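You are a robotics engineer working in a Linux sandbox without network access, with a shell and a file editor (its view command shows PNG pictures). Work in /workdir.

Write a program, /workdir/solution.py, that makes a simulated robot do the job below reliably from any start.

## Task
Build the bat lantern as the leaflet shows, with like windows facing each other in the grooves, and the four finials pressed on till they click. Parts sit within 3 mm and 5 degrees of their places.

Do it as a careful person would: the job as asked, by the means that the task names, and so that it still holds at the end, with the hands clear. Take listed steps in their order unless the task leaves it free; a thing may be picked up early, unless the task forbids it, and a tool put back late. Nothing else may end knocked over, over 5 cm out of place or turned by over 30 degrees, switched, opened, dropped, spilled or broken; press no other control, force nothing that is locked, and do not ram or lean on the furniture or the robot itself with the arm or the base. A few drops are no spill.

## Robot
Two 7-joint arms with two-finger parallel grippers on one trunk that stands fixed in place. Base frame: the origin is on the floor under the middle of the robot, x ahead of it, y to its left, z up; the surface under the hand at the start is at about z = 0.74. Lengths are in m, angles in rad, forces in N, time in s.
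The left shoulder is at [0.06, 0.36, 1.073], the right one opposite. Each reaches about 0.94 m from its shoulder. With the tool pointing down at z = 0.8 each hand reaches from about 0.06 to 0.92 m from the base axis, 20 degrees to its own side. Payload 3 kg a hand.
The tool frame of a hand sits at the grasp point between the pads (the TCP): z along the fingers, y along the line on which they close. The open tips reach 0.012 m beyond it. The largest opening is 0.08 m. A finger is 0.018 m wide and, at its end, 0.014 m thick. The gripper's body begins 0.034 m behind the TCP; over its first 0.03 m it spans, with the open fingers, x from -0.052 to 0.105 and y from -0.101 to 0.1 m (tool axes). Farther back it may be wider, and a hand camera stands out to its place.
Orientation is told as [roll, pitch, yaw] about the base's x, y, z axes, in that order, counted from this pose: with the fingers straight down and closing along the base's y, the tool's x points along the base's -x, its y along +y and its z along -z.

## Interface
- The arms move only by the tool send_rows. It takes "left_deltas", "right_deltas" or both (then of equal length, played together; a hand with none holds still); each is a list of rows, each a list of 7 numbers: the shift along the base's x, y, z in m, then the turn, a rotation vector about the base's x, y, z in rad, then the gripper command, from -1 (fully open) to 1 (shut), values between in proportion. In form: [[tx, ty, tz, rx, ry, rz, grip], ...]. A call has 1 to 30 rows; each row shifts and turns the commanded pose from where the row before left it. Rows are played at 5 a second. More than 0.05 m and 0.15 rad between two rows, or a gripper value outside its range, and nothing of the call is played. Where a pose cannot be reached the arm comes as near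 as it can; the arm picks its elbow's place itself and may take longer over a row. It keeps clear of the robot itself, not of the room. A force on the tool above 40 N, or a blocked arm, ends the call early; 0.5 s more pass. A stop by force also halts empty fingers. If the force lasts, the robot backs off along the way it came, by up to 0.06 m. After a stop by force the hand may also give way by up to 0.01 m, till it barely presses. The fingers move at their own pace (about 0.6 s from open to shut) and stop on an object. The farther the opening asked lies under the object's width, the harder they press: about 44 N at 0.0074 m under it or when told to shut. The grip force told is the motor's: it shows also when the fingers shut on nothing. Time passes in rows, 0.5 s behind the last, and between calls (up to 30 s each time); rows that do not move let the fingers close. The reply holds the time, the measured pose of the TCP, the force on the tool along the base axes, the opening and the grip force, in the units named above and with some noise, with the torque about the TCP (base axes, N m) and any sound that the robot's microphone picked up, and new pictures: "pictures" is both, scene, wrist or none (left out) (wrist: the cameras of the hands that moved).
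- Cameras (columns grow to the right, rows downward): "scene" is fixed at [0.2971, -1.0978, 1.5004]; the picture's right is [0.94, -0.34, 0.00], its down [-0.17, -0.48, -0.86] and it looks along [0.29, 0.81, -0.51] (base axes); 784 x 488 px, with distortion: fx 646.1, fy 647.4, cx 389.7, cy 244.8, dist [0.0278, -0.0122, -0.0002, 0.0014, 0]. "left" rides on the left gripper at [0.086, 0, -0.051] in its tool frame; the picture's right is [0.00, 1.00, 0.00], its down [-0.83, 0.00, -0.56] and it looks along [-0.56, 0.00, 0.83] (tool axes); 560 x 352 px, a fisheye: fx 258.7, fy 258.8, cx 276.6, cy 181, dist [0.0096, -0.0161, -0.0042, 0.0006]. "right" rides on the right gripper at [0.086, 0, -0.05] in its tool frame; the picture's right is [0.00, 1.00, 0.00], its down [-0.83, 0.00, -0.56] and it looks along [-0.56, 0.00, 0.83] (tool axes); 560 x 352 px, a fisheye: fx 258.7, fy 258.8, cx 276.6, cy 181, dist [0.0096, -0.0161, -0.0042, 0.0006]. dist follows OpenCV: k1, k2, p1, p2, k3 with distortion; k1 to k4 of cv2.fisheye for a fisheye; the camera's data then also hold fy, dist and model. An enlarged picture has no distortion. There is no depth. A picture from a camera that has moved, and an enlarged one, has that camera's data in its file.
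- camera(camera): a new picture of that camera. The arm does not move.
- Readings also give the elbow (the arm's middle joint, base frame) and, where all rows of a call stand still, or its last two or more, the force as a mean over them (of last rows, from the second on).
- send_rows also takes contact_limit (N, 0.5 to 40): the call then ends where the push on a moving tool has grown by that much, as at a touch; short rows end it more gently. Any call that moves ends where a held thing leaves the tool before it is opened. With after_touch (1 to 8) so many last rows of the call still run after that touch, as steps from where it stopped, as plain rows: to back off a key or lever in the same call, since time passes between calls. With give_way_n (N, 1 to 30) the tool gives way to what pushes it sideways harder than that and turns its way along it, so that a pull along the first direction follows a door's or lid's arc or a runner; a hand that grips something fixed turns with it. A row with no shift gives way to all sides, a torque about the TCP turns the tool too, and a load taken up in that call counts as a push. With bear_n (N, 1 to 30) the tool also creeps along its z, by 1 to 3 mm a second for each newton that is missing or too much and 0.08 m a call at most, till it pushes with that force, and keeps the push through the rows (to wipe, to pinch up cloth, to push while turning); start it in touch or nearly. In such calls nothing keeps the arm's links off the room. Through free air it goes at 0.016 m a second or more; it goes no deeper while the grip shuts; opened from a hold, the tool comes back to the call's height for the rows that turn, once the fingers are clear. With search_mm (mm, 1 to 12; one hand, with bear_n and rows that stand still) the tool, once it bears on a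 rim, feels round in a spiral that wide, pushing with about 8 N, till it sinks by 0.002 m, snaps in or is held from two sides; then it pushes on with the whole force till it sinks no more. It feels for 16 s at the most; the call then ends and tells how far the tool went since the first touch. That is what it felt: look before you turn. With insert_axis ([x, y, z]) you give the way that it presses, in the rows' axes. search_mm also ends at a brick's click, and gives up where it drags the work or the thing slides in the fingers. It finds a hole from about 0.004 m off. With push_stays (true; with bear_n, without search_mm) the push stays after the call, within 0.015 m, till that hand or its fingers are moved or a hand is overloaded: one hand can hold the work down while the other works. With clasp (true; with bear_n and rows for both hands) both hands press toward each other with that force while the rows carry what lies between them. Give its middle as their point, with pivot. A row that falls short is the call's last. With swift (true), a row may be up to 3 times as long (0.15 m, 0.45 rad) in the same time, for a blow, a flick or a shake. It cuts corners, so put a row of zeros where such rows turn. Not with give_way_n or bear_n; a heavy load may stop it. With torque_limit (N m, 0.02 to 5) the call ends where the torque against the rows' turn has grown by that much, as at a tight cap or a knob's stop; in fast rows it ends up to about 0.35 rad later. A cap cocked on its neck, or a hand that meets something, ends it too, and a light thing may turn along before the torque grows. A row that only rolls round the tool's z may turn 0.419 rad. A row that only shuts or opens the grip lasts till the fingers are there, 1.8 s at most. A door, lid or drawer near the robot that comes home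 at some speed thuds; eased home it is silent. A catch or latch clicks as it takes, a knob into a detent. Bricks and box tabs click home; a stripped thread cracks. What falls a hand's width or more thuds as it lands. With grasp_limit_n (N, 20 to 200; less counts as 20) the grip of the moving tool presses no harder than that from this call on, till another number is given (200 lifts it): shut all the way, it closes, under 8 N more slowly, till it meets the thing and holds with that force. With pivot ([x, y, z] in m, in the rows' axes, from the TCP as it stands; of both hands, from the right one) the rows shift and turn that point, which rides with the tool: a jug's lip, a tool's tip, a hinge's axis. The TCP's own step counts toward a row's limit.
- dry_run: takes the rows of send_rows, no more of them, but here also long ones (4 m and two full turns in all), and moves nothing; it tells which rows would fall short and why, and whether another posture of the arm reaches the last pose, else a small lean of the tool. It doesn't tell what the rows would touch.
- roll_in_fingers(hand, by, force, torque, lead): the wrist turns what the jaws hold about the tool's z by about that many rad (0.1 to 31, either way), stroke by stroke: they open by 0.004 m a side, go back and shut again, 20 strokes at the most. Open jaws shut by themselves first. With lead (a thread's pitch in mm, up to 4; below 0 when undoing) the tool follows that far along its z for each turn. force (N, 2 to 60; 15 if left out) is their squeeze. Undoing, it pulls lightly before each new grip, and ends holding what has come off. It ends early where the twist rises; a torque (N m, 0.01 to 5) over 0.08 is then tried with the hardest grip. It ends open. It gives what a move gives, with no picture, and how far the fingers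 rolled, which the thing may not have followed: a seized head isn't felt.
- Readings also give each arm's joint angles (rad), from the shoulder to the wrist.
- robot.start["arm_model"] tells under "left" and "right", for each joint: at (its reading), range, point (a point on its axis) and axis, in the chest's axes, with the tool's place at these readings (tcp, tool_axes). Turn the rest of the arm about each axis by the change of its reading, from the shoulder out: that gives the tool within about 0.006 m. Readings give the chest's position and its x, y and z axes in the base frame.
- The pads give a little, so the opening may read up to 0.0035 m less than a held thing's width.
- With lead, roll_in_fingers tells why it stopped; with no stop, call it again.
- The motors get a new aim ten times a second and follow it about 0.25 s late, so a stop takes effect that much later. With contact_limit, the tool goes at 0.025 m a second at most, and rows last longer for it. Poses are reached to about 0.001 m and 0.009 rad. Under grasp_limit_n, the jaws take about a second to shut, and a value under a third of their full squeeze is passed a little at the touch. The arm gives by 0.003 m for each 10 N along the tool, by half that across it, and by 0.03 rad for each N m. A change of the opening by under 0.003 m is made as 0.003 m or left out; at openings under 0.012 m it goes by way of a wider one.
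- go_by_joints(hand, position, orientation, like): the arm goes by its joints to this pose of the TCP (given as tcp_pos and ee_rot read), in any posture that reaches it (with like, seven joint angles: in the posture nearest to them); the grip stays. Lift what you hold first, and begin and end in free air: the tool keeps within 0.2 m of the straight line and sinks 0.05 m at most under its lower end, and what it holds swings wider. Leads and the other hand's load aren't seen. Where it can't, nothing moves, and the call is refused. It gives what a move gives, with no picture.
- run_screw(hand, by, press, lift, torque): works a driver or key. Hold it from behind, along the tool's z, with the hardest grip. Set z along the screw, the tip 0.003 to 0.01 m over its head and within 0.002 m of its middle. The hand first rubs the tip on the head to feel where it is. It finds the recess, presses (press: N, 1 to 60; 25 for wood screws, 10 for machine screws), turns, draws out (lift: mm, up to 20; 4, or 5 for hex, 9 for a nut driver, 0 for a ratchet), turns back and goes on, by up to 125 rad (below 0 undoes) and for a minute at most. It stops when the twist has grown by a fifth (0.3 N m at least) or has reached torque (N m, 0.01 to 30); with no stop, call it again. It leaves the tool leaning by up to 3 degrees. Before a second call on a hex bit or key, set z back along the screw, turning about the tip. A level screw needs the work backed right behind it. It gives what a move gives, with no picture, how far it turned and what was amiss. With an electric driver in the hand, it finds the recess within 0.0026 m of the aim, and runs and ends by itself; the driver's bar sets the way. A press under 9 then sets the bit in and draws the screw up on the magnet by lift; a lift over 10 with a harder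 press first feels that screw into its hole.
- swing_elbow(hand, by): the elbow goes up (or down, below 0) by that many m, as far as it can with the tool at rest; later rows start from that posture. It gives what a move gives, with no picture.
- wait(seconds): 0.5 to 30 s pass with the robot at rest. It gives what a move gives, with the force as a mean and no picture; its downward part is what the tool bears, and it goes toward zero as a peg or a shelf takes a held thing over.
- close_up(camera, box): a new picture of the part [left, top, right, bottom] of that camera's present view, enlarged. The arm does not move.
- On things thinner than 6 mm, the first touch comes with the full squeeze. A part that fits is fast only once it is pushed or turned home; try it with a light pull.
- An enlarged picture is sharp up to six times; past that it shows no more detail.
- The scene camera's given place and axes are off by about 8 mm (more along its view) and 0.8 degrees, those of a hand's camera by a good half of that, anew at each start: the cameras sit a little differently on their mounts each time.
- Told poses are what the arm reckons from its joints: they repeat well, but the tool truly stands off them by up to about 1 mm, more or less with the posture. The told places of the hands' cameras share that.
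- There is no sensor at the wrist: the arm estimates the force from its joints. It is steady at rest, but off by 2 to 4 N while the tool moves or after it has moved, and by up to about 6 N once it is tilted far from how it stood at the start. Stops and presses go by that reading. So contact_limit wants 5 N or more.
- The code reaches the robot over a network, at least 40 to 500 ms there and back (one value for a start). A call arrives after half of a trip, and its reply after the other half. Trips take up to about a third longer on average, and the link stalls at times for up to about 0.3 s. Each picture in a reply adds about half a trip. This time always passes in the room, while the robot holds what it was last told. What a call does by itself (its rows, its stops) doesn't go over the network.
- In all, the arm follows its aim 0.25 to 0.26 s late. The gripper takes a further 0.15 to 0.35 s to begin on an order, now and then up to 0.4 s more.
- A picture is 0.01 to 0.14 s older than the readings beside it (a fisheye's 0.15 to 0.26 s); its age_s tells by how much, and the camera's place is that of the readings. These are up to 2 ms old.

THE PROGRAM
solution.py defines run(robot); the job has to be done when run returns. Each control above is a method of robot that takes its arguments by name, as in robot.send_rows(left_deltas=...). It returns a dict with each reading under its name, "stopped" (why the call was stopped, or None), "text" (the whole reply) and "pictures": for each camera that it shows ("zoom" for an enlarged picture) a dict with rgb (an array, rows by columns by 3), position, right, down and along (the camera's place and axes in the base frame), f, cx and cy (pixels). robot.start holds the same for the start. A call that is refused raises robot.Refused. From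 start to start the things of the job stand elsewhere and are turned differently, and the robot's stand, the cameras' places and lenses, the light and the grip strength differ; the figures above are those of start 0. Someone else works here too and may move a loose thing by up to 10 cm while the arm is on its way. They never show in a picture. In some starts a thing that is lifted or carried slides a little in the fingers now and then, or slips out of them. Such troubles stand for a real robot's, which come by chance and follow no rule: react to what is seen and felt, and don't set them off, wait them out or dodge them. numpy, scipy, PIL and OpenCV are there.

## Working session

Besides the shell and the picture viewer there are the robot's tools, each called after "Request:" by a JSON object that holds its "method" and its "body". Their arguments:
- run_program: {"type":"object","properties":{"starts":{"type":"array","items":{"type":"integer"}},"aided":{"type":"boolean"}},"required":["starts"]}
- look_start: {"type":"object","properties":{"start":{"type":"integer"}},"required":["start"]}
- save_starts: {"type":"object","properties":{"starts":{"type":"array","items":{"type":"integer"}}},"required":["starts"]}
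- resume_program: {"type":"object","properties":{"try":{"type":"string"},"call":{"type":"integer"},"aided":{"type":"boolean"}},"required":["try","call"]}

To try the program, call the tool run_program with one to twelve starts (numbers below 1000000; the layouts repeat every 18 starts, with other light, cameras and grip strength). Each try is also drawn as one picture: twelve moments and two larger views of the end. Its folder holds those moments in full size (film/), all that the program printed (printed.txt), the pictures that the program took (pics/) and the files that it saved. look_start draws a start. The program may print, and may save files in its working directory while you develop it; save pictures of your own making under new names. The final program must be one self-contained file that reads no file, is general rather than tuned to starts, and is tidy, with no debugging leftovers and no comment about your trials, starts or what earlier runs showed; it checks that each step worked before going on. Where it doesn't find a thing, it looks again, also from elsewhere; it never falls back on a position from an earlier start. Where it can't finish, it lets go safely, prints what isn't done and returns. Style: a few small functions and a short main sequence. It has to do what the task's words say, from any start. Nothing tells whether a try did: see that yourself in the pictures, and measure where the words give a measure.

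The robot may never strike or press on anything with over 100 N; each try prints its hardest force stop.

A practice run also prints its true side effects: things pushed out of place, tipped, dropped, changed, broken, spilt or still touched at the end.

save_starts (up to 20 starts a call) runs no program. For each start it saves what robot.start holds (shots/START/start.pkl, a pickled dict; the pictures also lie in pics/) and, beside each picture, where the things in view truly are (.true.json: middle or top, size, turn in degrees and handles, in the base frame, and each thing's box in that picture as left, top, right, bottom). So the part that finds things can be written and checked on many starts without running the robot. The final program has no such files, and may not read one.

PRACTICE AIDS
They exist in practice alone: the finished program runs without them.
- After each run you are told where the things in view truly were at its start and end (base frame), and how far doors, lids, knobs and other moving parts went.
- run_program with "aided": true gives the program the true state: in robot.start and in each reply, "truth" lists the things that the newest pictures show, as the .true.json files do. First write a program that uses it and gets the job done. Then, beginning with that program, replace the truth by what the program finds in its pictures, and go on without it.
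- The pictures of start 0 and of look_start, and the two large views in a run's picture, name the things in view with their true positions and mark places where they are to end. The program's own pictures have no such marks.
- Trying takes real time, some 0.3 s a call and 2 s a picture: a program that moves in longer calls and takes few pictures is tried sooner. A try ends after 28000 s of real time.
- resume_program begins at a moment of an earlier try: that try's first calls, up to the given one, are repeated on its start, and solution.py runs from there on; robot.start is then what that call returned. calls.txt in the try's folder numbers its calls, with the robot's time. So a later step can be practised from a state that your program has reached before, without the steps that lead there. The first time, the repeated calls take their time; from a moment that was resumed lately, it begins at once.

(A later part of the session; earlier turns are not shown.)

```bash
cd /workdir && cat src/c_see.py src/d_arm.py
```

```text
# ---------------------------------------------------------------- seeing

class View:
    """A picture with the place of its camera, and what is known to block the sight in it."""

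    def __init__(self, picture, mount=np.eye(4), screens=()):
        self.lens, self.screens = picture, list(screens)
        axes = np.column_stack([picture[axis] for axis in ("right", "down", "along")])
        self.told = pose(picture["position"], Rotation.from_matrix(axes).as_rotvec())
        self.camera = self.told @ mount
        self.light = cv2.GaussianBlur((np.asarray(picture["rgb"], np.float32) / 255) ** 2.2, (0, 0), 0.8) + 0.001
        self.size = np.array(self.light.shape[1::-1])
        self.cache = {}

    def pixels(self, points, camera=None):
        return lens_pixels(self.lens, moved(inv(self.camera if camera is None else camera), points))

    def sees(self, points, things):
        """Which points lie in the picture and behind none of the things, given as (shape, pose)."""
        pixels, eye = self.pixels(points), self.camera[:3, 3]
        seen = ((pixels > 4) & (pixels < self.size - 5)).all(1)
        rays = unit(points - eye)
        seen &= rays @ self.camera[:3, 2] > 0.5
        for shape, place in self.screens + list(things):
            middle = moved(place, shape.middle) - eye
            near = seen & (norm(np.cross(rays, middle), axis=1) < shape.radius)
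            if near.any():
                seen[near] = ~shape.hides(moved(inv(place), points[near]), moved(inv(place), eye))
        return seen

    def edge_maps(self, blur):
        """For eight directions across an edge, how surely there is such an edge at each pixel."""
        if blur not in self.cache:
            smooth = cv2.GaussianBlur(16 * self.light ** 0.25, (0, 0), blur / 2)
            slope_x, slope_y = (cv2.Sobel(smooth, -1, *order, scale=(1 + blur) / 12) for order in ((1, 0), (0, 1)))
            xx, xy, yy = (np.einsum("ijk,ijk->ij", *pair) for pair in
                          ((slope_x, slope_x), (slope_x, slope_y), (slope_y, slope_y)))
            maps = []
            for angle in np.arange(8) * np.pi / 8:
                across = xx * np.cos(angle) ** 2 + xy * np.sin(2 * angle) + yy * np.sin(angle) ** 2
                sureness = (across / (xx + yy + 0.05)) ** 4
                maps.append(cv2.GaussianBlur(sureness.astype(np.float32), (0, 0), blur / 2))
            self.cache[blur] = np.array(maps)
        return self.cache[blur]


def lens_pixels(lens, points):
    """Where points, given in a camera's own axes, fall in its picture."""
    flat = points[..., :2] / np.maximum(points[..., 2:], 1e-4)
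    if lens.get("model") == "fisheye":
        angle = np.arctan(norm(flat, axis=-1, keepdims=True))
        flat = unit(flat) * angle * np.polyval([*lens["dist"][::-1], 1], angle ** 2)
    elif "dist" in lens:
        flat = flat * np.polyval([lens["dist"][1], lens["dist"][0], 1], (flat ** 2).sum(-1, keepdims=True))
    return flat * (lens["f"], lens.get("fy", lens["f"])) + (lens["cx"], lens["cy"])


def sample(image, pixels):
    return cv2.remap(image, np.asarray(pixels, np.float32), None, cv2.INTER_LINEAR, borderMode=cv2.BORDER_REPLICATE)


def outline(view, shape, place, others, frame):
    """The shape's visible edge points: pixels, directions across, and pixel motion per step of the frame."""
    facing = np.einsum("ijk,ik->ij", shape.normals, unit(moved(inv(place), view.camera[:3, 3]) - shape.points))
    chosen = np.flatnonzero((facing.min(1) * facing.max(1) < 0) | shape.drawn & (facing.max(1) > 0.12))
    hiders = [(shape, place), *others] if len(shape.bodies) > 1 else others
    chosen = chosen[view.sees(moved(place, shape.points[chosen]), hiders)]
    points = moved(place, shape.points[chosen])
    pixels = view.pixels(points)
    slopes = np.stack([view.pixels(points + 1e-5 * axis) - pixels for axis in (X, Y, Z)], axis=2) / 1e-5
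    along = np.einsum("ijk,ik->ij", slopes, shape.tangents[chosen] @ place[:3, :3].T)
    turning = np.cross((points - frame[:3, 3])[:, None], slopes)
    motion = np.concatenate([slopes @ frame[:3, :3], turning @ frame[:3, :3]], axis=2)
    return pixels, unit(along[:, ::-1] * (1, -1)), motion, chosen


def edge_offsets(view, pixels, across, reach):
    """How far across each edge point the picture's edge lies, and how distinct it is (0 to 1)."""
    steps = np.arange(-reach - 1, reach + 1.01, 0.5)
    line = pixels[:, None] + steps[:, None] * across[:, None]
    along = across[:, None, ::-1] * (1, -1)
    profile = sum(sample(view.light, line + side * along) for side in (-1, 0, 1)) / 3
    slope = norm((profile[:, 2:] - profile[:, :-2]) / profile.mean(1, keepdims=True) ** 0.7, axis=2)
    before, peak, after = slope[:, :-2], slope[:, 1:-1], slope[:, 2:]
    merit = peak * ((peak >= before) & (peak > after)) * np.exp(-(steps[2:-2] / reach) ** 2)
    best = (np.arange(len(pixels)), merit.argmax(1))
    fine = 0.25 * (after - before)[best] / np.maximum((2 * peak - before - after)[best], 1e-6)
    return steps[2:-2][best[1]] + fine.clip(-0.5, 0.5), merit[best] ** 2 / (merit[best] ** 2 + 0.025 ** 2)


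def nudged(place, frame, step):
    return frame @ pose(step[:3], step[3:]) @ inv(frame) @ place


def rough_fit(shape, guess, views, spread, others, frame):
    """A random search, narrowed round by round, for the step that lays most edges on the pictures' edges."""
    step, cloud = np.zeros(6), RANDOM.normal(size=(1500, 6)) * spread
    for blur in (5, 5, 3, 3, 1.5):
        matches = [np.zeros((1, len(cloud)))]
        for view in views:
            pixels, across, motion, _ = outline(view, shape, nudged(guess, frame, step), others, frame)
            few = RANDOM.permutation(len(pixels))[:300]
            spots = (pixels[few, :, None] + motion[few] @ cloud.T).round().astype(int)
            direction = np.round(np.arctan2(across[few, 1], across[few, 0]) / np.pi * 8).astype(int) % 8
            matches.append(view.edge_maps(blur)[direction[:, None], spots[:, 1].clip(0, view.size[1] - 1),
                                                spots[:, 0].clip(0, view.size[0] - 1)])
        scores = np.concatenate(matches).mean(0) - 0.008 * (((step + cloud) / spread) ** 2).sum(1)
        leaders = cloud[np.argsort(-scores)[:30]]
        step, leaders = step + leaders[0], leaders - leaders[0]
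        cloud = np.r_[leaders, np.repeat(leaders, 20, 0) + RANDOM.normal(size=(600, 6)) * spread * blur / 20]
    return step


def fit(shape, guess, views, spread, others=(), frame=None):
    """The pose near the guess that matches the pictures best, and the share of its edges that show in them.

    The spread tells how far off the guess may be, in mm and degrees along the axes of the frame.
    """
    frame = pose(guess[:3, 3]) if frame is None else frame
    spread = np.array(spread) * np.repeat([MM, DEG], 3)
    step, shares = rough_fit(shape, guess, views, spread, others, frame), [0]
    for reach in (5, 4, 3, 3, 2, 2, 2):
        normal, pull, shares = np.diag(spread ** -2), -step / spread ** 2, []
        for view in views:
            pixels, across, motion, _ = outline(view, shape, nudged(guess, frame, step), others, frame)
            if len(pixels) > 10:
                offsets, sureness = edge_offsets(view, pixels, across, reach)
                slopes = np.einsum("ij,ijk->ik", across, motion)
                weights = sureness * (1 - (offsets / reach) ** 2).clip(0) ** 2 * min(4, 150 / len(pixels))
                normal, pull = normal + slopes.T * weights @ slopes, pull + slopes.T * weights @ offsets
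                shares += list(sureness * (abs(offsets) < 1.2))
        step = step + np.linalg.solve(normal, pull)
    return nudged(guess, frame, step), np.mean(shares or [0])


def best_fit(fits):
    return max(fits, key=lambda found: found[1])


def fit_near_or_far(shape, guess, views, near, far, others, frame=None):
    """Fits with a small spread, and with a large one where that matches clearly better."""
    fits = [fit(shape, guess, views, near, others, frame)]
    fits += [fit(shape, guess, views, far, others, frame) for _ in range(2) if fits[0][1] < 0.85]
    best = best_fit(fits)
    return best if best[1] > fits[0][1] + 0.06 else fits[0]


def tints(view, points):
    """The colours at points, as logarithms of red over green, green over blue, and green."""
    red, green, blue = np.moveaxis(np.log(sample(view.light, view.pixels(points))), -1, 0)
    return np.stack([red - green, green - blue, green], -1)


def table_field(view, things, height):
    """A grid of points over the table, and which of them the camera sees well."""
    field = np.stack(np.meshgrid(np.arange(0.3, 1.05, 0.002), np.arange(-0.6, 0.65, 0.002), [height]), -1)[:, :, 0]
    rays = unit(field - view.camera[:3, 3])
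    seen = view.sees(field.reshape(-1, 3), things).reshape(field.shape[:2])
    return field, seen & (rays[..., 2] < -0.55) & (rays @ view.camera[:3, 2] > 0.65)


def mat_tint(view, height):
    """The mat's colour in this camera: it is the least red of the large areas."""
    field, seen = table_field(view, [], height)
    colours = tints(view, field)[seen]
    low, high = np.percentile(colours[:, 0], [4, 16])
    return np.median(colours[(colours[:, 0] > low) & (colours[:, 0] < high)], axis=0)


def coloured(view, kind, points, mat):
    """Which points show a kind's colour rather than that of the mat, the wood or another kind."""
    palette = [kind.tint, (0, 0, 0), (0, 0, -1), (0.49, 0.51, 0.3), (0.49, 0.51, -0.7)] + [k.tint for k in KINDS.values()]
    colours = tints(view, points) - mat
    return np.argmin([norm((colours - tint) * (1, 1, 0.3), axis=-1) for tint in palette], axis=0) == 0


def colour_spots(view, kind, things, height, mat):
    """Points of a level plane where the picture shows a kind's colour and none of the known things."""
    field, seen = table_field(view, things, height)
    mask = (seen & coloured(view, kind, field, mat)).astype(np.uint8)
    for operation in (cv2.MORPH_OPEN, cv2.MORPH_CLOSE):
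        mask = cv2.morphologyEx(mask, operation, np.ones((3, 3)))
    count, labels = cv2.connectedComponents(mask)
    spots = [field[labels == label] for label in range(1, count)]
    face = np.prod(np.sort(2 * kind.shape.half)[1:]) / 0.002 ** 2
    return [spot.mean(0) for spot in sorted(spots, key=len, reverse=True) if 0.1 * face < len(spot) < 6 * face]


def rests_at(view, kind, spot, floor, tumbled=False):
    """Poses in which a part could stand or lie at a spot of a picture; for one that has tumbled, lean there."""
    eye, shape = view.camera[:3, 3], kind.shape
    leaning = [spin(X, lean) @ spin(Z, roll) for lean in range(20, 180, 25) for roll in range(0, 360 // kind.turns, 45)]
    for rest in leaning if tumbled else kind.rests:
        for yaw in range(0, 360 if tilt(rest) > 1 else 360 // kind.turns, 30):
            guess = spin(Z, yaw) @ rest @ pose(-shape.middle)
            height = floor - lowest([(shape, guess)])
            yield pose(eye + (spot - eye) * (height - eye[2]) / (spot[2] - eye[2])) @ guess


def best_guess(shape, guesses, views, things):
    """The fit that matches the pictures best, from any of several rough guesses, and how well it matches."""
    def about(place):
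        return pose(moved(place, shape.middle))

    fits = [fit(shape, guess, views[:1], (6, 6, 1.5, 5, 5, 10), things, about(guess)) for guess in guesses]
    fits = [fit_near_or_far(shape, place, views, (2, 2, 1.5, 4, 4, 3), (7, 7, 10, 10, 10, 5), things, about(place))
            for place, _ in sorted(fits, key=lambda found: -found[1])[:3]]
    return best_fit(fits)


def grounded(shape, place, view, floor):
    """A pose that all but rests on the floor, set level if it is a lying finial's and slid along the line of sight."""
    if shape is FINIAL and tilt(place) > 80:
        place = nudged(place, pose(moved(place, shape.middle)), np.r_[0, 0, 0, np.cross(Z, place[:3, 2]) * place[2, 2]])
    rise, ray = floor - lowest([(shape, place)]), place[:3, 3] - view.camera[:3, 3]
    return pose(ray * rise / ray[2]) @ place if -5 * MM < -rise < 3 * MM else place


# ---------------------------------------------------------------- the arms

FINGER = Shape([block(9, 7, -6, 12, 0, 7), np.r_[rectangle(9, 7, -6, 0, 9), rectangle(11, 10, -34, 0, 17)]], spacing=3)
PALM = Shape([np.r_[rectangle(24, 100, -34), block(32, 100, -100, -50)], block(13, 18, -77, -43, -39),
              np.array([(x, y, z) for x, z in ((85, -45), (106, -64), (84, -80), (30, -90), (30, -70)) for y in (-22, 22)]),
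              lathed((-260, 48), (-100, 48))], spacing=4)
PAD_EDGES = (([(7.2, 42, 11.2), (7.2, 50.7, 11.2), (8.6, 49.9, -5.2)], X),
             ([(7.6, 48.6, -5.5), (-8.6, 48.6, -5.5), (-8.6, 42, -5.5)], -Z))
OPEN_PADS = Shape([], [(np.array(line) * (1, side, 1), normal) for line, normal in PAD_EDGES for side in (1, -1)], 0.3)
WIDEST = 0.08


class Trouble(Exception):
    """A step did not go as it should."""


def hand(tool, opening):
    return [(FINGER, tool @ spin(Z, side) @ pose(Y * opening / 2)) for side in (0, 180)] + [(PALM, tool)]


class Arm:
    """One arm with its gripper and camera. While it holds a part, part.place is tool @ hold."""

    def __init__(self, robot, side):
        self.robot, self.side, self.sign = robot, side, 1 if side == "left" else -1
        self.grip, self.part, self.hold, self.width = -1.0, None, None, 0
        self.mount, self.mat, self.snapped = np.eye(4), None, False
        self.read(robot.start)
        model = robot.start["arm_model"][side]
        self.axes, self.pivots = unit(np.array(model["axis"])), np.add(model["point"], robot.start["chest position"])
        self.first_joints, self.first_tool = self.joints, self.tool
        self.limits = np.array(model["range"]) + (0.12, -0.12)
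        self.limits[[3, 5], 0] = 0.65, 0.25
        self.lens = robot.start["pictures"][side]
        self.eye = inv(self.tool) @ View(self.lens).told

    def read(self, reply):
        turn = Rotation.from_euler("xyz", reply[f"{self.side}_ee_rot"]).as_rotvec()
        self.tool = pose(reply[f"{self.side}_tcp_pos"], turn) @ DOWN
        self.joints, self.opening = np.array(reply[f"{self.side}_joint angles"]), reply[f"{self.side}_opening"]

    def forward(self, joints):
        """The tool's pose at these joint angles, and each joint's axis and pivot."""
        motion, axes, pivots = np.eye(4), [], []
        for axis, pivot, angle in zip(self.axes, self.pivots, joints - self.first_joints):
            axes.append(motion[:3, :3] @ axis)
            pivots.append(moved(motion, pivot))
            turn = pose(turn=axis * angle)
            turn[:3, 3] = pivot - turn[:3, :3] @ pivot
            motion = motion @ turn
        return motion @ self.first_tool, np.array(axes), np.array(pivots)

    def posture(self, goal):
        """Joint angles, well inside their ranges and with the elbow up, that reach a pose; else None."""
        joints = np.array([0, 0.2, 0, 1.9, 0, 0.9, 0])
        joints[6] = step_between(self.forward(joints)[0], goal)[3:] @ self.axes[6]
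        for _ in range(25):
            tool, axes, pivots = self.forward(joints)
            error = step_between(tool, goal)
            if norm(error) < 1e-3:
                joints[6] = (joints[6] - self.limits[6, 0]) % (2 * np.pi) + self.limits[6, 0]
                return joints if ((joints > self.limits[:, 0]) & (joints < self.limits[:, 1])).all() else None
            slopes = np.c_[np.cross(axes, tool[:3, 3] - pivots), axes].T * (1, 1, 0, 1, 1, 1, 1)
            change = slopes.T @ np.linalg.solve(slopes @ slopes.T + 1e-4 * np.eye(6), error)
            joints += change / max(1, 2.5 * norm(change))
        return None

    def solids(self, tool):
        return hand(tool, self.opening) + ([(self.part.shape, tool @ self.hold)] if self.part else [])

    def play(self, waypoints, stride=0.04, rests=1, **options):
        """Moves straight through the poses. Gives the last reply."""
        rows = []
        for start, goal in zip([self.tool, *waypoints], waypoints):
            step = step_between(start, goal)
            count = int(max(norm(step[:3]) / stride, norm(step[3:]) / 0.14) + 0.99) or 1
            rows += [[*(step / count).tolist(), self.grip]] * count
        rows += [[0.0] * 6 + [self.grip]] * rests
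        for first in range(0, len(rows), 30):
            reply = self.robot.send_rows(**{f"{self.side}_deltas": rows[first:first + 30]}, **options)
            self.read(reply)
            self.snapped |= "snap" in reply["text"].partition("heard")[2]
            if self.part and self.opening < self.width / 2:
                part, self.part = self.part, None
                part.last_seen = self.tool @ self.hold
                raise Trouble(f"the {part.kind.name} slipped out of the fingers")
            if reply["stopped"]:
                break
        return reply

    def set_opening(self, opening):
        self.grip = float(1 - 2 * min(opening, WIDEST) / WIDEST)
        self.play([])

    def feel(self, goal):
        """Creeps down to a pose, and eases off if it touches something on the way."""
        if self.play([goal], 1.5 * MM, contact_limit=7)["stopped"]:
            self.play([raised(self.tool, 0.6 * MM)])

    def bear(self, force, **options):
        """Pushes straight down with a force."""
        self.play([], rests=8, bear_n=force, insert_axis=[0, 0, -1], **options)

    def settle(self, goal, tip, tolerance):
        """Comes down to a pose again and again, till a point of the tool is sideways where it should be."""
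        for _ in range(4):
            if self.play([raised(goal, 3 * MM), goal], 4 * MM, contact_limit=10)["stopped"]:
                return False
            if norm((moved(self.tool, tip) - moved(goal, tip))[:2]) < tolerance:
                break
        return True

    def travel(self, goal, things):
        """Goes up, across at the least height that clears the things, and down to the goal."""
        joints = self.posture(goal)
        if joints is None:
            raise Trouble(f"the {self.side} arm cannot reach that far")
        count = int(max(norm(goal[:3, 3] - self.tool[:3, 3]) / 0.04, abs(joints - self.joints).max() / 0.12)) + 1
        path = np.array([self.forward(between)[0] for between in np.linspace(self.joints, joints, count + 1)])
        path[0], path[-1] = self.tool, goal
        path[:, :3, 3] = np.linspace(self.tool[:3, 3], goal[:3, 3], count + 1)
        for height in np.arange(path[:, 2, 3].min(), 1.1, 0.02):
            path[:, 2, 3] = path[:, 2, 3].clip(height)
            if count == 1 or all(gap(self.solids(tool), things) > 0.015 for tool in path):
                break
        stopped = self.play([*path[int(path[0, 2, 3] == self.tool[2, 3]):], goal])["stopped"]
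        if stopped or norm(step_between(self.tool, goal) * np.repeat([10, 1], 3)) > 0.06:
            raise Trouble(f"the {self.side} arm did not arrive: {stopped}")

    def viewpoint(self, target, distance, heading, slant):
        """The tool pose from which the camera sees a target: slanted from above, and more so if that is out of reach."""
        tools = [spin(Z, heading * self.sign) @ spin(Y, 34 - slant - more) @ DOWN for more in (0, 12, 24)]
        tools = [pose(target - moved(tool @ self.eye, Z * distance)) @ tool for tool in tools]
        return next((tool for tool in tools if self.posture(tool) is not None), None)

    def look(self, points=None):
        """The camera's whole view, or a close-up of the points."""
        if points is None:
            picture = self.robot.camera(camera=self.side)["pictures"][self.side]
        else:
            size = np.array(self.lens["rgb"].shape[1::-1])
            pixels = lens_pixels(self.lens, moved(inv(self.tool @ self.eye @ self.mount), points)).clip(0, size)
            half = np.clip(np.ptp(pixels, axis=0).max() / 2 + 20, 47, size[1] / 2)
            middle = ((pixels.min(0) + pixels.max(0)) / 2).clip(half, size - half)
            box = np.r_[middle - half, middle + half].round().astype(int).tolist()
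            picture = self.robot.close_up(camera=self.side, box=box)["pictures"]["zoom"]
        view = View(picture, self.mount)
        self.tool = view.told @ inv(self.eye)
        view.screens = self.solids(self.tool)[:2]
        return view

    def pad_sights(self):
        """The corners of the open pads, and where close-ups show them, as (view, points, pixels)."""
        self.set_opening(WIDEST)
        corners = OPEN_PADS.corners
        views = [self.look(moved(self.tool, corners[corners[:, 1] * side > 0])) for side in (-1, 1)]
        for view in views:
            view.screens = []
        rough = [fit(OPEN_PADS, self.tool, views, (5, 5, 5, 0.5, 0.5, 0.5))[0] for _ in range(6)]
        found, share = best_fit(fit(OPEN_PADS, guess, views, (1, 1, 1, 0.5, 0.5, 0.5)) for guess in rough)
        return [(view, moved(self.tool, corners), view.pixels(moved(found, corners))) for view in views if share > 0.7]

    def calibrate(self, base, things):
        """Finds how the camera sits on the hand, from its own pads and the base. Gives the base's pose."""
        pads = self.pad_sights()
        sights, top = [], rectangle(56, 56, 16)[:4] * MM

        def misfit(x):
            mount, corners = pose(x[:3], x[3:6]), moved(base @ pose(x[6:9], Z * x[9]), top)
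            errors = [x[:10] / (0.005, 0.005, 0.005, 0.01, 0.01, 0.01, 0.05, 0.05, 0.001, 0.1), x[10:] / 0.0004]
            errors += [(view.pixels(points, view.told @ mount) - pixels) / 3 for view, points, pixels in pads]
            errors += [(view.pixels(corners + slack, view.told @ mount) - pixels) / 0.3
                       for (view, pixels), slack in zip(sights, x[10:].reshape(-1, 3))]
            return np.concatenate([error.ravel() for error in errors])

        x = least_squares(misfit, np.zeros(19), x_scale=MM).x
        for angle in ((0.33, 0, 40), (0.26, -80, 25), (0.22, 20, 25)):
            self.mount, guess = pose(x[:3], x[3:6]), base @ pose(x[6:9], Z * x[9])
            if (tool := self.viewpoint(moved(guess, top).mean(0), *angle)) is None:
                continue
            self.travel(tool, things)
            view = self.look(moved(guess, top))
            found, share = fit(BASE, guess, [view], (6, 6, 3, 0.7, 0.7, 2))
            if share > 0.5:
                sights.append((view, view.pixels(moved(found, top))))
                x = least_squares(misfit, x, x_scale=MM).x
        if len(sights) < 2:
            raise Trouble("the base is not where it was seen")
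        self.mount = pose(x[:3], x[3:6])
        return base @ pose(x[6:9], Z * x[9])
```

```bash
cd /workdir && cat src/e_plan.py
```

```text
# ---------------------------------------------------------------- planning

Plan = namedtuple("Plan", "cost arm turn grip goal seats")
SLACK = 10 * MM


def by_edges(grip):
    """Whether a grip spans a whole window."""
    return grip.width > 0.06


def early_release(grip):
    """A window held by its edges is let go this far above its seat, before the fingers meet the pins."""
    return 0.12 - grip.site[2, 3] if by_edges(grip) else 0


def grasp(place, shape, grip, leeway=0):
    """The tool pose for a grip, raised till the fingertips clear what the part rests on; None if too high."""
    clearance, pad = (0, (8, 3, 12.6)) if by_edges(grip) else (1.2 * MM, (6.8, 3, 10.4))
    site = place @ grip.site
    tool = site @ pose(-3.5 * MM * Z)
    tips = lowest(hand(tool, grip.width + SLACK)[:2])
    tool = raised(tool, max(0, lowest([(shape, place)]) + clearance - tips))
    return tool if (abs(moved(inv(tool), site[:3, 3])) < np.array(pad) * MM + leeway).all() else None


def awkwardness(arm, tools):
    """A first guess at how hard tool poses are for an arm: leaning, twisted or far away."""
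    heading = np.arctan2(-tools[..., 1, 0], -tools[..., 0, 0]) + arm.sign * 30 * DEG
    reach = norm(tools[..., :2, 3] - 0.2 * tools[..., :2, 2] - arm.pivots[0, :2], axis=-1)
    return (tilt(tools) / 25) ** 2 + 0.2 * (1 - np.cos(heading)) + (reach / 0.8) ** 6 + 30 * tools[..., 2, 1] ** 2


def crowding(arm, tool, opening, things, floor, lift):
    """How tight it is to bring the hand straight down to a pose; infinite where it can't be done."""
    room = lowest([(PALM, tool)]) - floor - 2 * MM
    for height in (0, 0.015, 0.03, 0.06, 0.1):
        room = gap(hand(raised(tool, height), opening), things, min(room, 0.015)) if room > MM else 0
    postures = [arm.posture(raised(tool, height)) for height in (0, lift) if room > MM]
    if not postures or any(joints is None for joints in postures):
        return np.inf
    wrist = arm.forward(postures[0])[2][4:5]
    clear = all(shape.distance(moved(inv(place), wrist))[0] > 0.075 for shape, place in things)
    return 5 * MM / room + postures[0][4] ** 2 / 4 if clear and wrist[0, 2] > floor + 0.08 else np.inf


def grasp_options(arms, part, places, costs, seats):
    """Each way to take a part, with the tool's poses at the goals and a first guess at the costs."""
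    steepest = np.where(seats, -0.93 if part.shape is FINIAL else -0.24, -0.6)
    for grip, yaw in product(part.kind.grips, range(0, 360, 360 // part.kind.turns)):
        place = part.place @ spin(Z, yaw)
        tool = grasp(place, part.shape, grip)
        if tool is not None and tool[2, 2] < -0.6 and abs(tool[2, 1]) < 0.45:
            puts = places @ inv(place) @ tool
            allowed = (puts[:, 2, 2] < steepest) & (abs(puts[:, 2, 1]) < 0.3) & ~(seats & (early_release(grip) > 0.06))
            cost = grip.cost + 3 * sum(norm(tool - earlier) < 0.1 for earlier in part.grasps)
            for arm in arms if allowed.any() else []:
                guesses = np.where(allowed, costs + awkwardness(arm, puts), np.inf) + awkwardness(arm, tool) + cost
                yield guesses, arm, spin(Z, yaw), grip, tool, puts


def best_plan(arms, part, goals, things, floor):
    """The easiest way to take a part to one of the goals, given as (pose, cost, whether it is the seat)."""
    places, costs, seats = (np.array(column) for column in zip(*goals))
    sorts = [np.flatnonzero(costs // 5 == level) for level in np.unique(costs // 5)]
    options = sorted(grasp_options(arms, part, places, costs, seats), key=lambda option: option[0].min())
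    best, itself = Plan(np.inf, *[None] * 5), [(part.shape, part.place)]
    for guesses, arm, turn, grip, tool, puts in options:
        if guesses.min() + 0.7 >= best.cost:
            break
        opening = min(grip.width + SLACK, WIDEST)
        taking = crowding(arm, tool, opening, things + itself, lowest(itself), 0.055)
        for index in np.concatenate([sort[np.argsort(guesses[sort])[:12]] for sort in sorts]):
            if guesses[index] + taking + 0.35 < best.cost:
                early = early_release(grip) * seats[index]
                lift = part.kind.depth * seats[index] + 0.025 - early
                putting = crowding(arm, raised(puts[index], early), opening, things, floor(places[index, :3, 3]), lift)
                if guesses[index] + taking + putting < best.cost:
                    best = Plan(guesses[index] + taking + putting, arm, turn, grip, places[index], seats[index])
    return best if best.arm else None


def pokes(arms, points, leans):
    """Each (arm, tool pose) that sets the shut fingers down on one of the points, the easiest first."""
    tools = [pose(point) @ spin(Z, heading) @ spin(Y, lean) @ DOWN @ at(8 * np.sign(lean), 5, -12)
             for point, heading, lean in product(points, range(0, 360, 30), leans)]
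    return sorted(product(arms, tools), key=lambda poke: awkwardness(*poke))


def top_points(part):
    """Points of a part's upper side, over its middle and nearer its ends."""
    for share in (0, -0.55, 0.55):
        inner = moved(part.place, part.shape.middle + share * part.shape.half * Z)
        line = inner + np.outer(np.arange(0.06, -0.001, -0.0005), Z)
        yield from line[part.shape.distance(moved(inv(part.place), line)) < 0][:1]


def best_drag(arms, part, spot, things):
    """How the shut fingers can draw a part toward a free spot, as (arm, tool pose on the part, pull); else None."""
    def room(pull, height=2.5 * MM):
        return gap([(part.shape, raised(pose(pull) @ part.place, height))], things, 0.1)

    pulls, floor = [], lowest([(part.shape, part.place)])
    for heading in range(0, 360, 15):
        way = (moved(spin(Z, heading), length * X) for length in np.arange(0.01, 0.165, 0.01))
        pulls += list(takewhile(lambda pull: room(pull) > -MM, way))[3::4]
    pulls.sort(key=lambda pull: norm(part.middle() + pull - spot) / 2 - min(room(pull), 0.04) - room(pull, 0.04))
    ways = pokes(arms, list(top_points(part)), range(-45, 46, 15))
    ways = list(islice((way for way in ways if crowding(*way, 0, things, floor, 0.04) < 5), 60))
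    for pull, (arm, tool) in product(pulls, ways):
        if all(crowding(arm, pose(pull * share) @ tool, 0, things, floor, 0.04) < 5 for share in (1, 0.5, 0.25, 0.75)):
            return arm, tool, pull
    return None
```

```bash
cd /workdir && cat src/f_job.py
```

```text
# ---------------------------------------------------------------- the table

TABLE_MIDDLE = np.array([0.66, 0, 0.746])
LOOKOUTS = [((-0.03, 0.17), 0.38, 0, 22), ((0.05, 0.12), 0.33, -70, 25), ((0.1, 0.08), 0.3, 0, 10),
            ((-0.18, 0.15), 0.36, 0, 5), ((0, 0.38), 0.34, 0, 25), ((0.08, 0.25), 0.3, 50, 25)]
SURE = 0.55


class Bench:
    """What is known of the things on the table, and the looking that keeps it true."""

    def __init__(self, robot):
        self.robot, self.arms = robot, [Arm(robot, side) for side in ("left", "right")]
        self.parts = lantern_parts()
        self.base, self.board, self.working = self.parts[0], None, list(self.arms)

    def things(self, *left_out):
        fixed = [] if self.board is None else [(BOARD, self.board), (BACKDROP, self.board)]
        return fixed + [(part.shape, part.place) for part in self.parts if part.place is not None and part not in left_out]

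    def lantern(self):
        return [part for part in self.parts if part.seated]

    def over_base(self, point):
        return self.base.seated and abs(moved(inv(self.base.place), point)[:2]).max() < BASE.half[0]

    def floor(self, point):
        """The height of the base, the mat or the table under a point."""
        if self.board is None:
            return TABLE_MIDDLE[2]
        x, y, _ = moved(inv(self.board), point) / MM
        return self.board[2, 3] + (16 if self.over_base(point) else 0 if x > -140 and abs(y) < 360 else -6) * MM

    def seat_of(self, part):
        """Where a part belongs, going by where the parts that bear it really stand."""
        planned = np.array([point for _, point in part.supports]) * MM
        found = np.array([moved(bearer.place @ inv(bearer.seat), point) for (bearer, _), point in zip(part.supports, planned)])
        yaw = np.angle(np.vdot(*[(points - points.mean(0)) @ (1, 1j, 0) for points in (planned, found)]))
        return pose(found.mean(0), Z * yaw) @ pose(-planned.mean(0)) @ part.seat

    def in_seat(self, part):
        borne = part.place is not None and all(bearer.seated for bearer, _ in part.supports)
        return borne and apart(part.shape, part.place, self.seat_of(part)) < 3.5 * MM

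    def use(self, arm):
        """Takes any other arm aside, to where its camera watches the work."""
        for other in self.working:
            if other is not arm:
                other.travel(other.viewpoint(TABLE_MIDDLE + 0.12 * Z, 0.56, -50, 66), self.things())
        self.working = [arm] if arm else []

    def lookouts(self, near=None):
        """Takes the hands to one lookout after another, first to some that face a given point."""
        middle = TABLE_MIDDLE if self.board is None else self.board[:3, 3]
        arms = sorted(self.arms, key=lambda arm: arm not in self.working)
        tools = [(arm, arm.viewpoint(near * (1, 1, 0) + middle * Z, 0.3, heading, 22))
                 for arm in arms for heading in (0, -80) if near is not None]
        tools += [(arm, arm.viewpoint(middle + (x, y * arm.sign, 0), *angle)) for (x, y), *angle in LOOKOUTS for arm in arms]
        for arm, tool in tools:
            if tool is not None and gap(hand(tool, 0), self.things()) > 0.02:
                self.use(arm)
                arm.set_opening(0)
                arm.travel(tool, self.things())
                view = arm.look()
                arm.mat = mat_tint(view, middle[2]) if arm.mat is None else arm.mat
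                yield arm, view

    def fit_lantern(self, view, guess, near, far, held=()):
        """The base's pose by a picture of all that is seated, or None if that does not show."""
        whole = joined([(part.shape, inv(self.base.place) @ part.place) for part in self.lantern()])
        place, share = fit_near_or_far(whole, guess, [view], near, far, self.things(*self.lantern()) + list(held))
        return place if share > SURE else None

    def follow_lantern(self, view, spread, held=()):
        """Sets the lantern's place by a picture, if it shows there within some mm of where it was."""
        level = at(*self.base.place[:2, 3] / MM, self.board[2, 3] / MM, yaw_of(self.base.place))
        near, far = ((wide, wide, 0.3, 0.1, 0.1, wide / 2) for wide in (spread, 4 * spread))
        place = self.fit_lantern(view, level, near, far, held)
        motion = np.eye(4) if place is None else place @ inv(self.base.place)
        for part in self.lantern():
            part.place = motion @ part.place
        return place is not None

    def side_views(self, arm, points):
        """A close-up by the arm that watches, set right by where the lantern shows in it; none if it does not."""
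        other = next(other for other in self.arms if other is not arm)
        view = other.look(np.concatenate([points] + [part.corners() for part in self.lantern()]))
        solids = arm.solids(arm.tool)
        view.screens += solids[:3]
        place = self.fit_lantern(view, self.base.place, (1.5, 1.5, 1.5, 0.05, 0.05, 0.2), (3, 3, 3, 0.05, 0.05, 0.3), solids[3:])
        if place is None:
            return []
        view.camera = self.base.place @ inv(place) @ view.camera
        return [view]

    def lantern_views(self, arm, points):
        """Close-ups of the lantern and the points by both arms. Follows the lantern, if it has moved."""
        view = arm.look(np.concatenate([points] + [part.corners() for part in self.lantern()]))
        shows = self.follow_lantern(view, 2, arm.solids(arm.tool)[3:])
        sides = self.side_views(arm, points)
        if not shows and not sides:
            any(self.follow_lantern(wide, 13) for _, wide in self.lookouts())
            raise Trouble("the lantern has moved")
        return [view] + sides

    def refit(self, part, views, near, far, held=()):
        """Sets a part's pose by pictures, if it shows in them."""
        place, share = fit_near_or_far(part.shape, part.place, views, near, far, self.things(part) + list(held))
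        if share > SURE:
            free = not part.seated and not self.over_base(place[:3, 3])
            part.place = grounded(part.shape, place, views[0], self.floor(place[:3, 3])) if free else place
        return share > SURE

    def recognise(self, arm, kind, guesses):
        """The pose of a part of this kind that a close look shows near one of the guesses, or None."""
        shape, things = kind.shape, self.things()
        around = np.concatenate([moved(guess, shape.corners) for guess in guesses])
        views = [arm.look(around)] + (self.side_views(arm, around) if self.base.seated else [])
        place, share = best_guess(shape, guesses, views, things)
        inside = moved(place, 0.75 * shape.cloud + 0.25 * shape.middle)
        shown = coloured(views[0], kind, inside[None], arm.mat)[0] & views[0].sees(inside, things)
        taken = any(other.distance(moved(inv(there) @ place, [shape.middle]))[0] < 0 for other, there in things)
        sure = share > SURE + 0.1 and shown.mean() > 0.25 and not taken
        return grounded(shape, place, views[0], self.floor(moved(place, shape.middle))) if sure else None

    def sunk(self, part):
        """Where a part would stop if it sank straight down from where it was last seen."""
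        place, floor = part.last_seen, self.floor(part.middle())
        while lowest([(part.shape, place)]) > floor + MM and gap([(part.shape, place)], self.things()) > -MM:
            place = raised(place, -MM)
        return place

    def guesses(self, arm, view, part):
        """Batches of poses that are worth a close look for a missing part."""
        lost = part.last_seen is not None
        if lost and view.sees(moved(place := self.sunk(part), part.shape.corners), []).all():
            yield [place]
        low = [other for other in self.parts if other.shape in (BASE, FRAME) and part.shape is not FRAME]
        for spot in colour_spots(view, part.kind, self.things(*low), TABLE_MIDDLE[2] + 0.008, arm.mat)[:7]:
            for tumbled in (False, True)[:1 + lost]:
                yield list(rests_at(view, part.kind, spot, self.floor(spot), tumbled))

    def search(self, parts, near=None):
        """Finds parts by their colour and shape, from as many lookouts as it takes."""
        for arm, view in self.lookouts(near):
            for kind in KINDS.values():
                missing = [part for part in parts if part.kind is kind and part.place is None]
                for guesses in self.guesses(arm, view, missing[0]) if missing else []:
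                    next(part for part in missing if part.place is None).place = self.recognise(arm, kind, guesses)
                    if missing[-1].place is not None:
                        break
            if all(part.place is not None for part in parts):
                return
        raise Trouble("not found: " + ", ".join(part.kind.name for part in parts if part.place is None))

    def find_again(self, part):
        """Searches for a lost part, then measures from two sides how it lies."""
        self.search([part], None if part.last_seen is None else part.middle())
        views = [arm.look(part.corners()) for arm, _ in islice(self.lookouts(part.middle()), 2)]
        if not self.refit(part, views, (2, 2, 2, 3, 3, 3), (5, 5, 8, 8, 8, 5)):
            part.lose()

    def survey(self):
        """Finds the base, sets up the cameras on it, then finds the holders and the loose parts."""
        self.base.place = None
        self.use(None)
        self.search([self.base])
        base = at(*self.base.place[:2, 3] / MM, TABLE_MIDDLE[2] / MM, (yaw_of(self.base.place) + 45) % 90 - 45)
        for arm in self.arms:
            self.use(arm)
            base = arm.calibrate(base, self.things())
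        views = [view for _, view in islice(self.lookouts(), 2)]
        self.base.place, self.base.seated = base, True
        fits = [fit(BOARD, base, views, (wide, wide, 0.3, 0.05, 0.05, wide / 5), self.things()) for wide in (5, 50, 50, 50)]
        self.board = best_fit(fits)[0]
        for part in self.parts:
            if part.holder is not None:
                part.place = self.board @ part.holder
        for shapes in ((CANDLE, ROOF), (FINIAL,)):
            with suppress(Trouble):
                self.search([part for part in self.parts if part.shape in shapes])


# ---------------------------------------------------------------- choosing

def free_spots(bench, near, things):
    """Three roomy spots, away from the lantern, that both arms reach."""
    spots = moved(bench.board, np.array(list(product((-190, *range(-100, 131, 30)), range(-320, 321, 40), [0]))) * MM)
    spots[:, 2] = [bench.floor(spot) for spot in spots]
    room = np.min([shape.distance(moved(inv(place), spots + 0.01 * Z)) for shape, place in things], axis=0)
    merit = np.minimum(room, 0.07) + np.minimum(norm(spots - bench.base.place[:3, 3], axis=1), 0.18)
    merit -= np.max([norm(spots - arm.pivots[0], axis=1) for arm in bench.arms], axis=0) / 8
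    merit -= norm(spots - near, axis=1) / 30
    for _ in range(3):
        spot = spots[merit.argmax()]
        merit -= norm(spots - spot, axis=1) < 0.1
        yield spot


def spare_places(bench, part, things):
    """Goals on free spots: standing, or lying, best with the top away from the robot."""
    lying = [spin(Z, heading) @ rest @ spin(Z, roll)
             for rest, heading, roll in product(part.kind.rests[1:], range(0, 360, 90), (0, 180))]
    attitudes = [(attitude, 20 if attitude[0, 2] > 0.5 else 23) for attitude in lying]
    leans = {CANDLE: (-15, 0, 15), FINIAL: (-15, 0, 15), ROOF: (-15, 0, 15), POST: (0,), FRAME: (0,)}.get(part.shape, ())
    attitudes += [(spin(Z, yaw) @ spin(Y, lean), abs(lean) / 15 + (12 if tilt(part.place) < 30 else 5))
                  for yaw in range(0, 360, 30) for lean in leans]
    return [(resting(part.shape, attitude, spot), cost, False)
            for spot in free_spots(bench, part.middle(), things) for attitude, cost in attitudes]


def plan_for(bench, part, seat, things):
    """The easiest way to take a part to its seat, if that is wanted, or to a free spot."""
    yaws = range(0, 360, max(30, 360 // part.kind.turns)) if seat else ()
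    seats = [(bench.seat_of(part) @ spin(Z, yaw), 0, True) for yaw in yaws]
    return best_plan(bench.arms, part, seats + spare_places(bench, part, things), things, bench.floor)


def shut_in_later(bench, part):
    """Whether a finial lies where it is easier to take now than once the lantern stands."""
    if part.shape is not FINIAL or part.place is None or tilt(part.place) < 30 or part.tries > 2:
        return False
    walls = [other for other in bench.parts if other.shape not in (FINIAL, ROOF)]
    built = [(wall.shape, bench.base.place @ wall.seat) for wall in walls]
    later = plan_for(bench, part, False, bench.things(part, *walls) + built)
    if later and later.cost < 25:
        return False
    now = plan_for(bench, part, False, bench.things(part))
    return now is not None and (later is None or now.cost < later.cost - 2)


def in_the_way(bench, part):
    """A loose neighbour that keeps the hands off a part, and the plan to set it aside; else None."""
    loose = [other for other in bench.parts if other is not part and not other.seated and other.place is not None]
    loose.sort(key=lambda other: norm(other.middle() - part.middle()))
    for count, other in enumerate(loose[:6], 1):
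        if plan_for(bench, part, False, bench.things(part, *loose[:count])):
            plan = plan_for(bench, other, False, bench.things(other))
            return plan and (other, plan)
    return None


def next_part(bench):
    """The part to work on and whether its turn to be seated has come; (None, False) when all are seated."""
    waiting = [part for part in bench.parts if not part.seated]
    due = min((part for part in waiting if part.kind is waiting[0].kind), key=lambda part: part.tries // 7, default=None)
    lost = (part for part in waiting if part.place is None and part.last_seen is not None and part.tries < 10)
    early = (part for part in waiting if due.shape not in (BASE, FINIAL, ROOF) and shut_in_later(bench, part))
    part = next(chain(lost, early), due)
    return part, part is due


# ---------------------------------------------------------------- handling

def pick(bench, part, plan):
    """Hovers over a part, looks whether it is still there, and lifts it."""
    arm, grip, expected = plan.arm, plan.grip, part.place
    bench.use(arm)
    arm.set_opening(grip.width + SLACK)
    arm.travel(raised(grasp(part.place @ plan.turn, part.shape, grip), 0.055), bench.things())
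    views = [arm.look(part.corners())] + (bench.side_views(arm, part.corners()) if part.shape in (BAT, STAR) else [])
    if not bench.refit(part, views, (3, 3, 0.8, 2, 2, 4), (5, 5, 0.8, 3, 3, 8)):
        part.lose()
        raise Trouble(f"the {part.kind.name} is not where it was seen")
    tool = grasp(part.place @ plan.turn, part.shape, grip, MM)
    part.grasps.append(arm.tool if tool is None else tool)
    if tool is None or apart(part.shape, part.place, expected) > 6 * MM:
        raise Trouble(f"the {part.kind.name} has moved")
    if arm.settle(raised(tool, 8 * MM), np.zeros(3), 0.8 * MM):
        arm.feel(raised(tool, -4 * MM * by_edges(grip)))
    hold = inv(tool) @ part.place @ plan.turn
    hold[:3, 3] += moved(inv(arm.tool), tool[:3, 3]) * (1, 0, 1)
    part.lose()
    if arm.tool[2, 3] > tool[2, 3] + 3 * MM:
        raise Trouble(f"the fingers met something beside the {part.kind.name}")
    arm.set_opening(0)
    arm.play([])
    if not grip.width / 2 < arm.opening < grip.width + 1.5 * MM:
        raise Trouble(f"the {part.kind.name} is not between the fingers")
    arm.part, arm.width, arm.hold, arm.snapped = part, arm.opening, hold, False
    arm.play([raised(arm.tool, 0.02)], 5 * MM)


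def check_hold(bench, arm, views):
    """Sees how the part sits in the fingers now."""
    far = (5, 0.7, 5, 3, 8, 10) if arm.part.shape is ROOF else (5, 0.7, 5, 1, 8, 1)
    place, _ = fit_near_or_far(arm.part.shape, arm.tool @ arm.hold, views, (1.2, 0.4, 1.2, 0.7, 1.5, 0.7), far,
                               bench.things(), arm.tool)
    arm.hold = inv(arm.tool) @ place


def aim(bench, arm, turn):
    """Hovers over the seat, looks at the part and at what will bear it. Gives the part's goal."""
    part = arm.part
    bearers = list(dict.fromkeys(bearer for bearer, _ in part.supports if bearer is not bench.base))
    arm.travel(raised(bench.seat_of(part), part.kind.depth + 0.025) @ turn @ inv(arm.hold), bench.things())
    views = bench.lantern_views(arm, moved(arm.tool @ arm.hold, part.shape.corners))
    check_hold(bench, arm, views)
    for bearer in bearers:
        bench.refit(bearer, views, (0.7, 0.7, 0.4, 0.7, 0.7, 1.5), (1.5, 1.5, 1, 2, 2, 2), arm.solids(arm.tool)[3:])
    return bench.seat_of(part) @ turn


def lower(arm, goal, force):
    """Lowers the held part till it bears with a force. Tells how high over its goal it stops."""
    way = (arm.tool @ arm.hold)[2, 3] - goal[2, 3] + (4 + 0.35 * force) * MM
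    arm.play([raised(arm.tool, -way)], MM, contact_limit=force)
    return (arm.tool @ arm.hold)[2, 3] - goal[2, 3]


def push_in(arm, goal):
    """Lowers the held part straight into its seat, feeling for the way in if it lands on the rim."""
    shape, depth = arm.part.shape, arm.part.kind.depth
    if not arm.settle(raised(goal @ inv(arm.hold), depth + 2.5 * MM), arm.hold[:3, 3], 0.4 * MM):
        return False
    left = lower(arm, goal, 7)
    if left > depth - 2.5 * MM and shape is not FRAME:
        arm.bear(10, search_mm=3)
        left = lower(arm, goal, 7)
    if left > depth - 2.5 * MM:
        return False
    if shape is FINIAL:
        arm.bear(24)
        return True
    return left < 2 * MM or lower(arm, goal, 12) < 2.5 * MM


def slide_in(arm, goal, early, attempt):
    """Puts one corner of the held window into its groove, then the other, and slides it down."""
    aside = (0, 0.5, -0.5)[attempt % 3]
    rim = raised(goal, arm.part.kind.depth)
    tools = [rim @ at(x, aside, z) @ spin(Y, roll) @ inv(arm.hold) for x, z, roll in
             ((-1.5, 4.4, 4), (-1.5, -0.8, 4), (1.2, -0.8, 4), (1.2, -6, 4), (0, -12, 0))]
    if not arm.settle(tools[0], arm.hold[:3, 3], 0.5 * MM) or arm.play(tools[1:], MM, contact_limit=7)["stopped"]:
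        return False
    tool = raised(goal @ inv(arm.hold), early)
    arm.play([raised(tool, 5 * MM)], 4 * MM, contact_limit=10)
    if arm.tool[2, 3] < tool[2, 3] + 8 * MM:
        arm.play([raised(tool, 0 if early else -3 * MM)], MM, contact_limit=8)
    return arm.tool[2, 3] < tool[2, 3] + 5 * MM


def let_go(bench, arm, expected, near, far):
    """Opens the fingers, rises and looks where the part has come to rest."""
    part, arm.part = arm.part, None
    part.place, part.snapped = expected, arm.snapped
    arm.set_opening(arm.width + SLACK)
    arm.play([raised(arm.tool, 0.02), raised(arm.tool, 0.05)], 0.01)
    views = bench.lantern_views(arm, part.corners()) if bench.over_base(part.middle()) else [arm.look(part.corners())]
    if not bench.refit(part, views, near, far):
        part.lose()
        raise Trouble(f"the {part.kind.name} did not stay where it was put")


def insert(bench, arm, plan):
    """Sets the held part into its seat, aiming anew each time that it does not go in."""
    part = arm.part
    turn, early = inv(bench.seat_of(part)) @ plan.goal, early_release(plan.grip)
    for attempt in range(6):
        goal = aim(bench, arm, turn)
        if slide_in(arm, goal, early, attempt) if part.shape in (BAT, STAR) else push_in(arm, goal):
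            return let_go(bench, arm, goal @ inv(turn), (1, 1, 1, 1, 1, 2), (2, 2, 4 + early / MM / 3, 3, 3, 3))
        arm.play([raised(arm.tool, goal[2, 3] + part.kind.depth + 0.025 - (arm.tool @ arm.hold)[2, 3])], 5 * MM)
    raise Trouble(f"the {part.kind.name} does not go in")


def put_aside(bench, arm, goal):
    """Sets the held part down on a free spot."""
    shape = arm.part.shape
    arm.travel(raised(goal, 0.03) @ inv(arm.hold), bench.things())
    held = moved(arm.tool @ arm.hold, shape.corners)
    check_hold(bench, arm, [arm.look(held)] + bench.side_views(arm, held))
    tool, floor = goal @ inv(arm.hold), lowest([(shape, goal)])
    tool = raised(tool, floor - lowest(hand(tool, arm.width + SLACK) + arm.solids(tool)[3:]))
    arm.play([raised(tool, 6 * MM)], 0.01)
    arm.feel(raised(tool, -5 * MM))
    rest = pose(goal[:3, 3], np.cross(goal[:3, 2], Z) * (tilt(goal) < 30)) @ pose(-goal[:3, 3]) @ goal
    let_go(bench, arm, raised(rest, floor - lowest([(shape, rest)])), (3, 3, 0.5, 1, 1, 5), (6, 6, 0.5, 1, 1, 10))


def poke(bench, arm, tool):
    """Sets the shut fingers down on something."""
    bench.use(arm)
    arm.set_opening(0)
    arm.travel(raised(tool, 0.04), bench.things())
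    arm.settle(raised(tool, 6 * MM), np.zeros(3), 0.8 * MM)
    arm.play([raised(tool, -7 * MM)], 1.5 * MM, contact_limit=7)


def press(bench, finial):
    """Presses a finial that sits on its pin down with a fingertip, listening for its click."""
    others = bench.things(finial)
    for arm, tool in pokes(bench.arms, list(top_points(finial))[:1], [0]):
        if crowding(arm, tool, 0, others, bench.board[2, 3], 0.04) < 5:
            arm.snapped = False
            poke(bench, arm, tool)
            arm.bear(30)
            arm.play([raised(arm.tool, 0.05)], 0.01)
            finial.snapped = arm.snapped
            break
    if not finial.snapped:
        raise Trouble("the finial has not clicked")


def drag(bench, part):
    """Draws a part that cannot be grasped where it lies into the open, under a fingertip."""
    others = bench.things(part)
    way = best_drag(bench.arms, part, next(free_spots(bench, part.middle(), others)), others)
    if way is None:
        part.lose()
        raise Trouble(f"there is no way to get at the {part.kind.name}")
    arm, tool, pull = way
    poke(bench, arm, tool)
    pressed = raised(arm.tool, -1.5 * MM)
    part.place = pose(pull) @ part.place
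    part.lose()
    arm.play([pressed, pose(pull) @ pressed], 4 * MM, contact_limit=20)
    arm.play([raised(arm.tool, 0.05)], 0.01)


def carry(bench, part, plan):
    pick(bench, part, plan)
    insert(bench, plan.arm, plan) if plan.seats else put_aside(bench, plan.arm, plan.goal)


def advance(bench, part, due):
    """Takes the next step with a part: finds it, frees it, moves it or presses it home."""
    if part is bench.base:
        return bench.survey()
    if part.place is None:
        bench.find_again(part)
    elif part.shape is FINIAL and bench.in_seat(part):
        press(bench, part)
    elif plan := plan_for(bench, part, due, bench.things(part)):
        carry(bench, part, plan)
    elif obstacle := in_the_way(bench, part):
        carry(bench, *obstacle)
    else:
        drag(bench, part)
    part.seated = bench.in_seat(part) and (part.snapped or part.shape is not FINIAL)


def recover(bench):
    """Sets down whatever is held, and lifts the hands clear."""
    for arm in [arm for arm in bench.arms if arm.part or arm in bench.working]:
        with suppress(Trouble, bench.robot.Refused):
            if arm.part:
                held = arm.tool @ arm.hold
                bench.use(arm)
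                put_aside(bench, arm, resting(arm.part.shape, held, next(free_spots(bench, held[:3, 3], bench.things()))))
        if arm.part:
            arm.part.last_seen, arm.part = arm.tool @ arm.hold, None
        arm.set_opening(arm.opening + SLACK)
        arm.play([raised(arm.tool, max(0, 0.96 - arm.tool[2, 3]))], 0.01)


def run(robot):
    bench = Bench(robot)
    part, due = next_part(bench)
    while part and part.tries < 14:
        part.tries += 1
        try:
            advance(bench, part, due)
        except (Trouble, robot.Refused) as trouble:
            print(trouble)
            recover(bench)
        part, due = next_part(bench)
    bench.use(None)
    missing = [part.kind.name for part in bench.parts if not part.seated]
    print("Not done: " + ", ".join(missing) if missing else "The lantern is built.")
```

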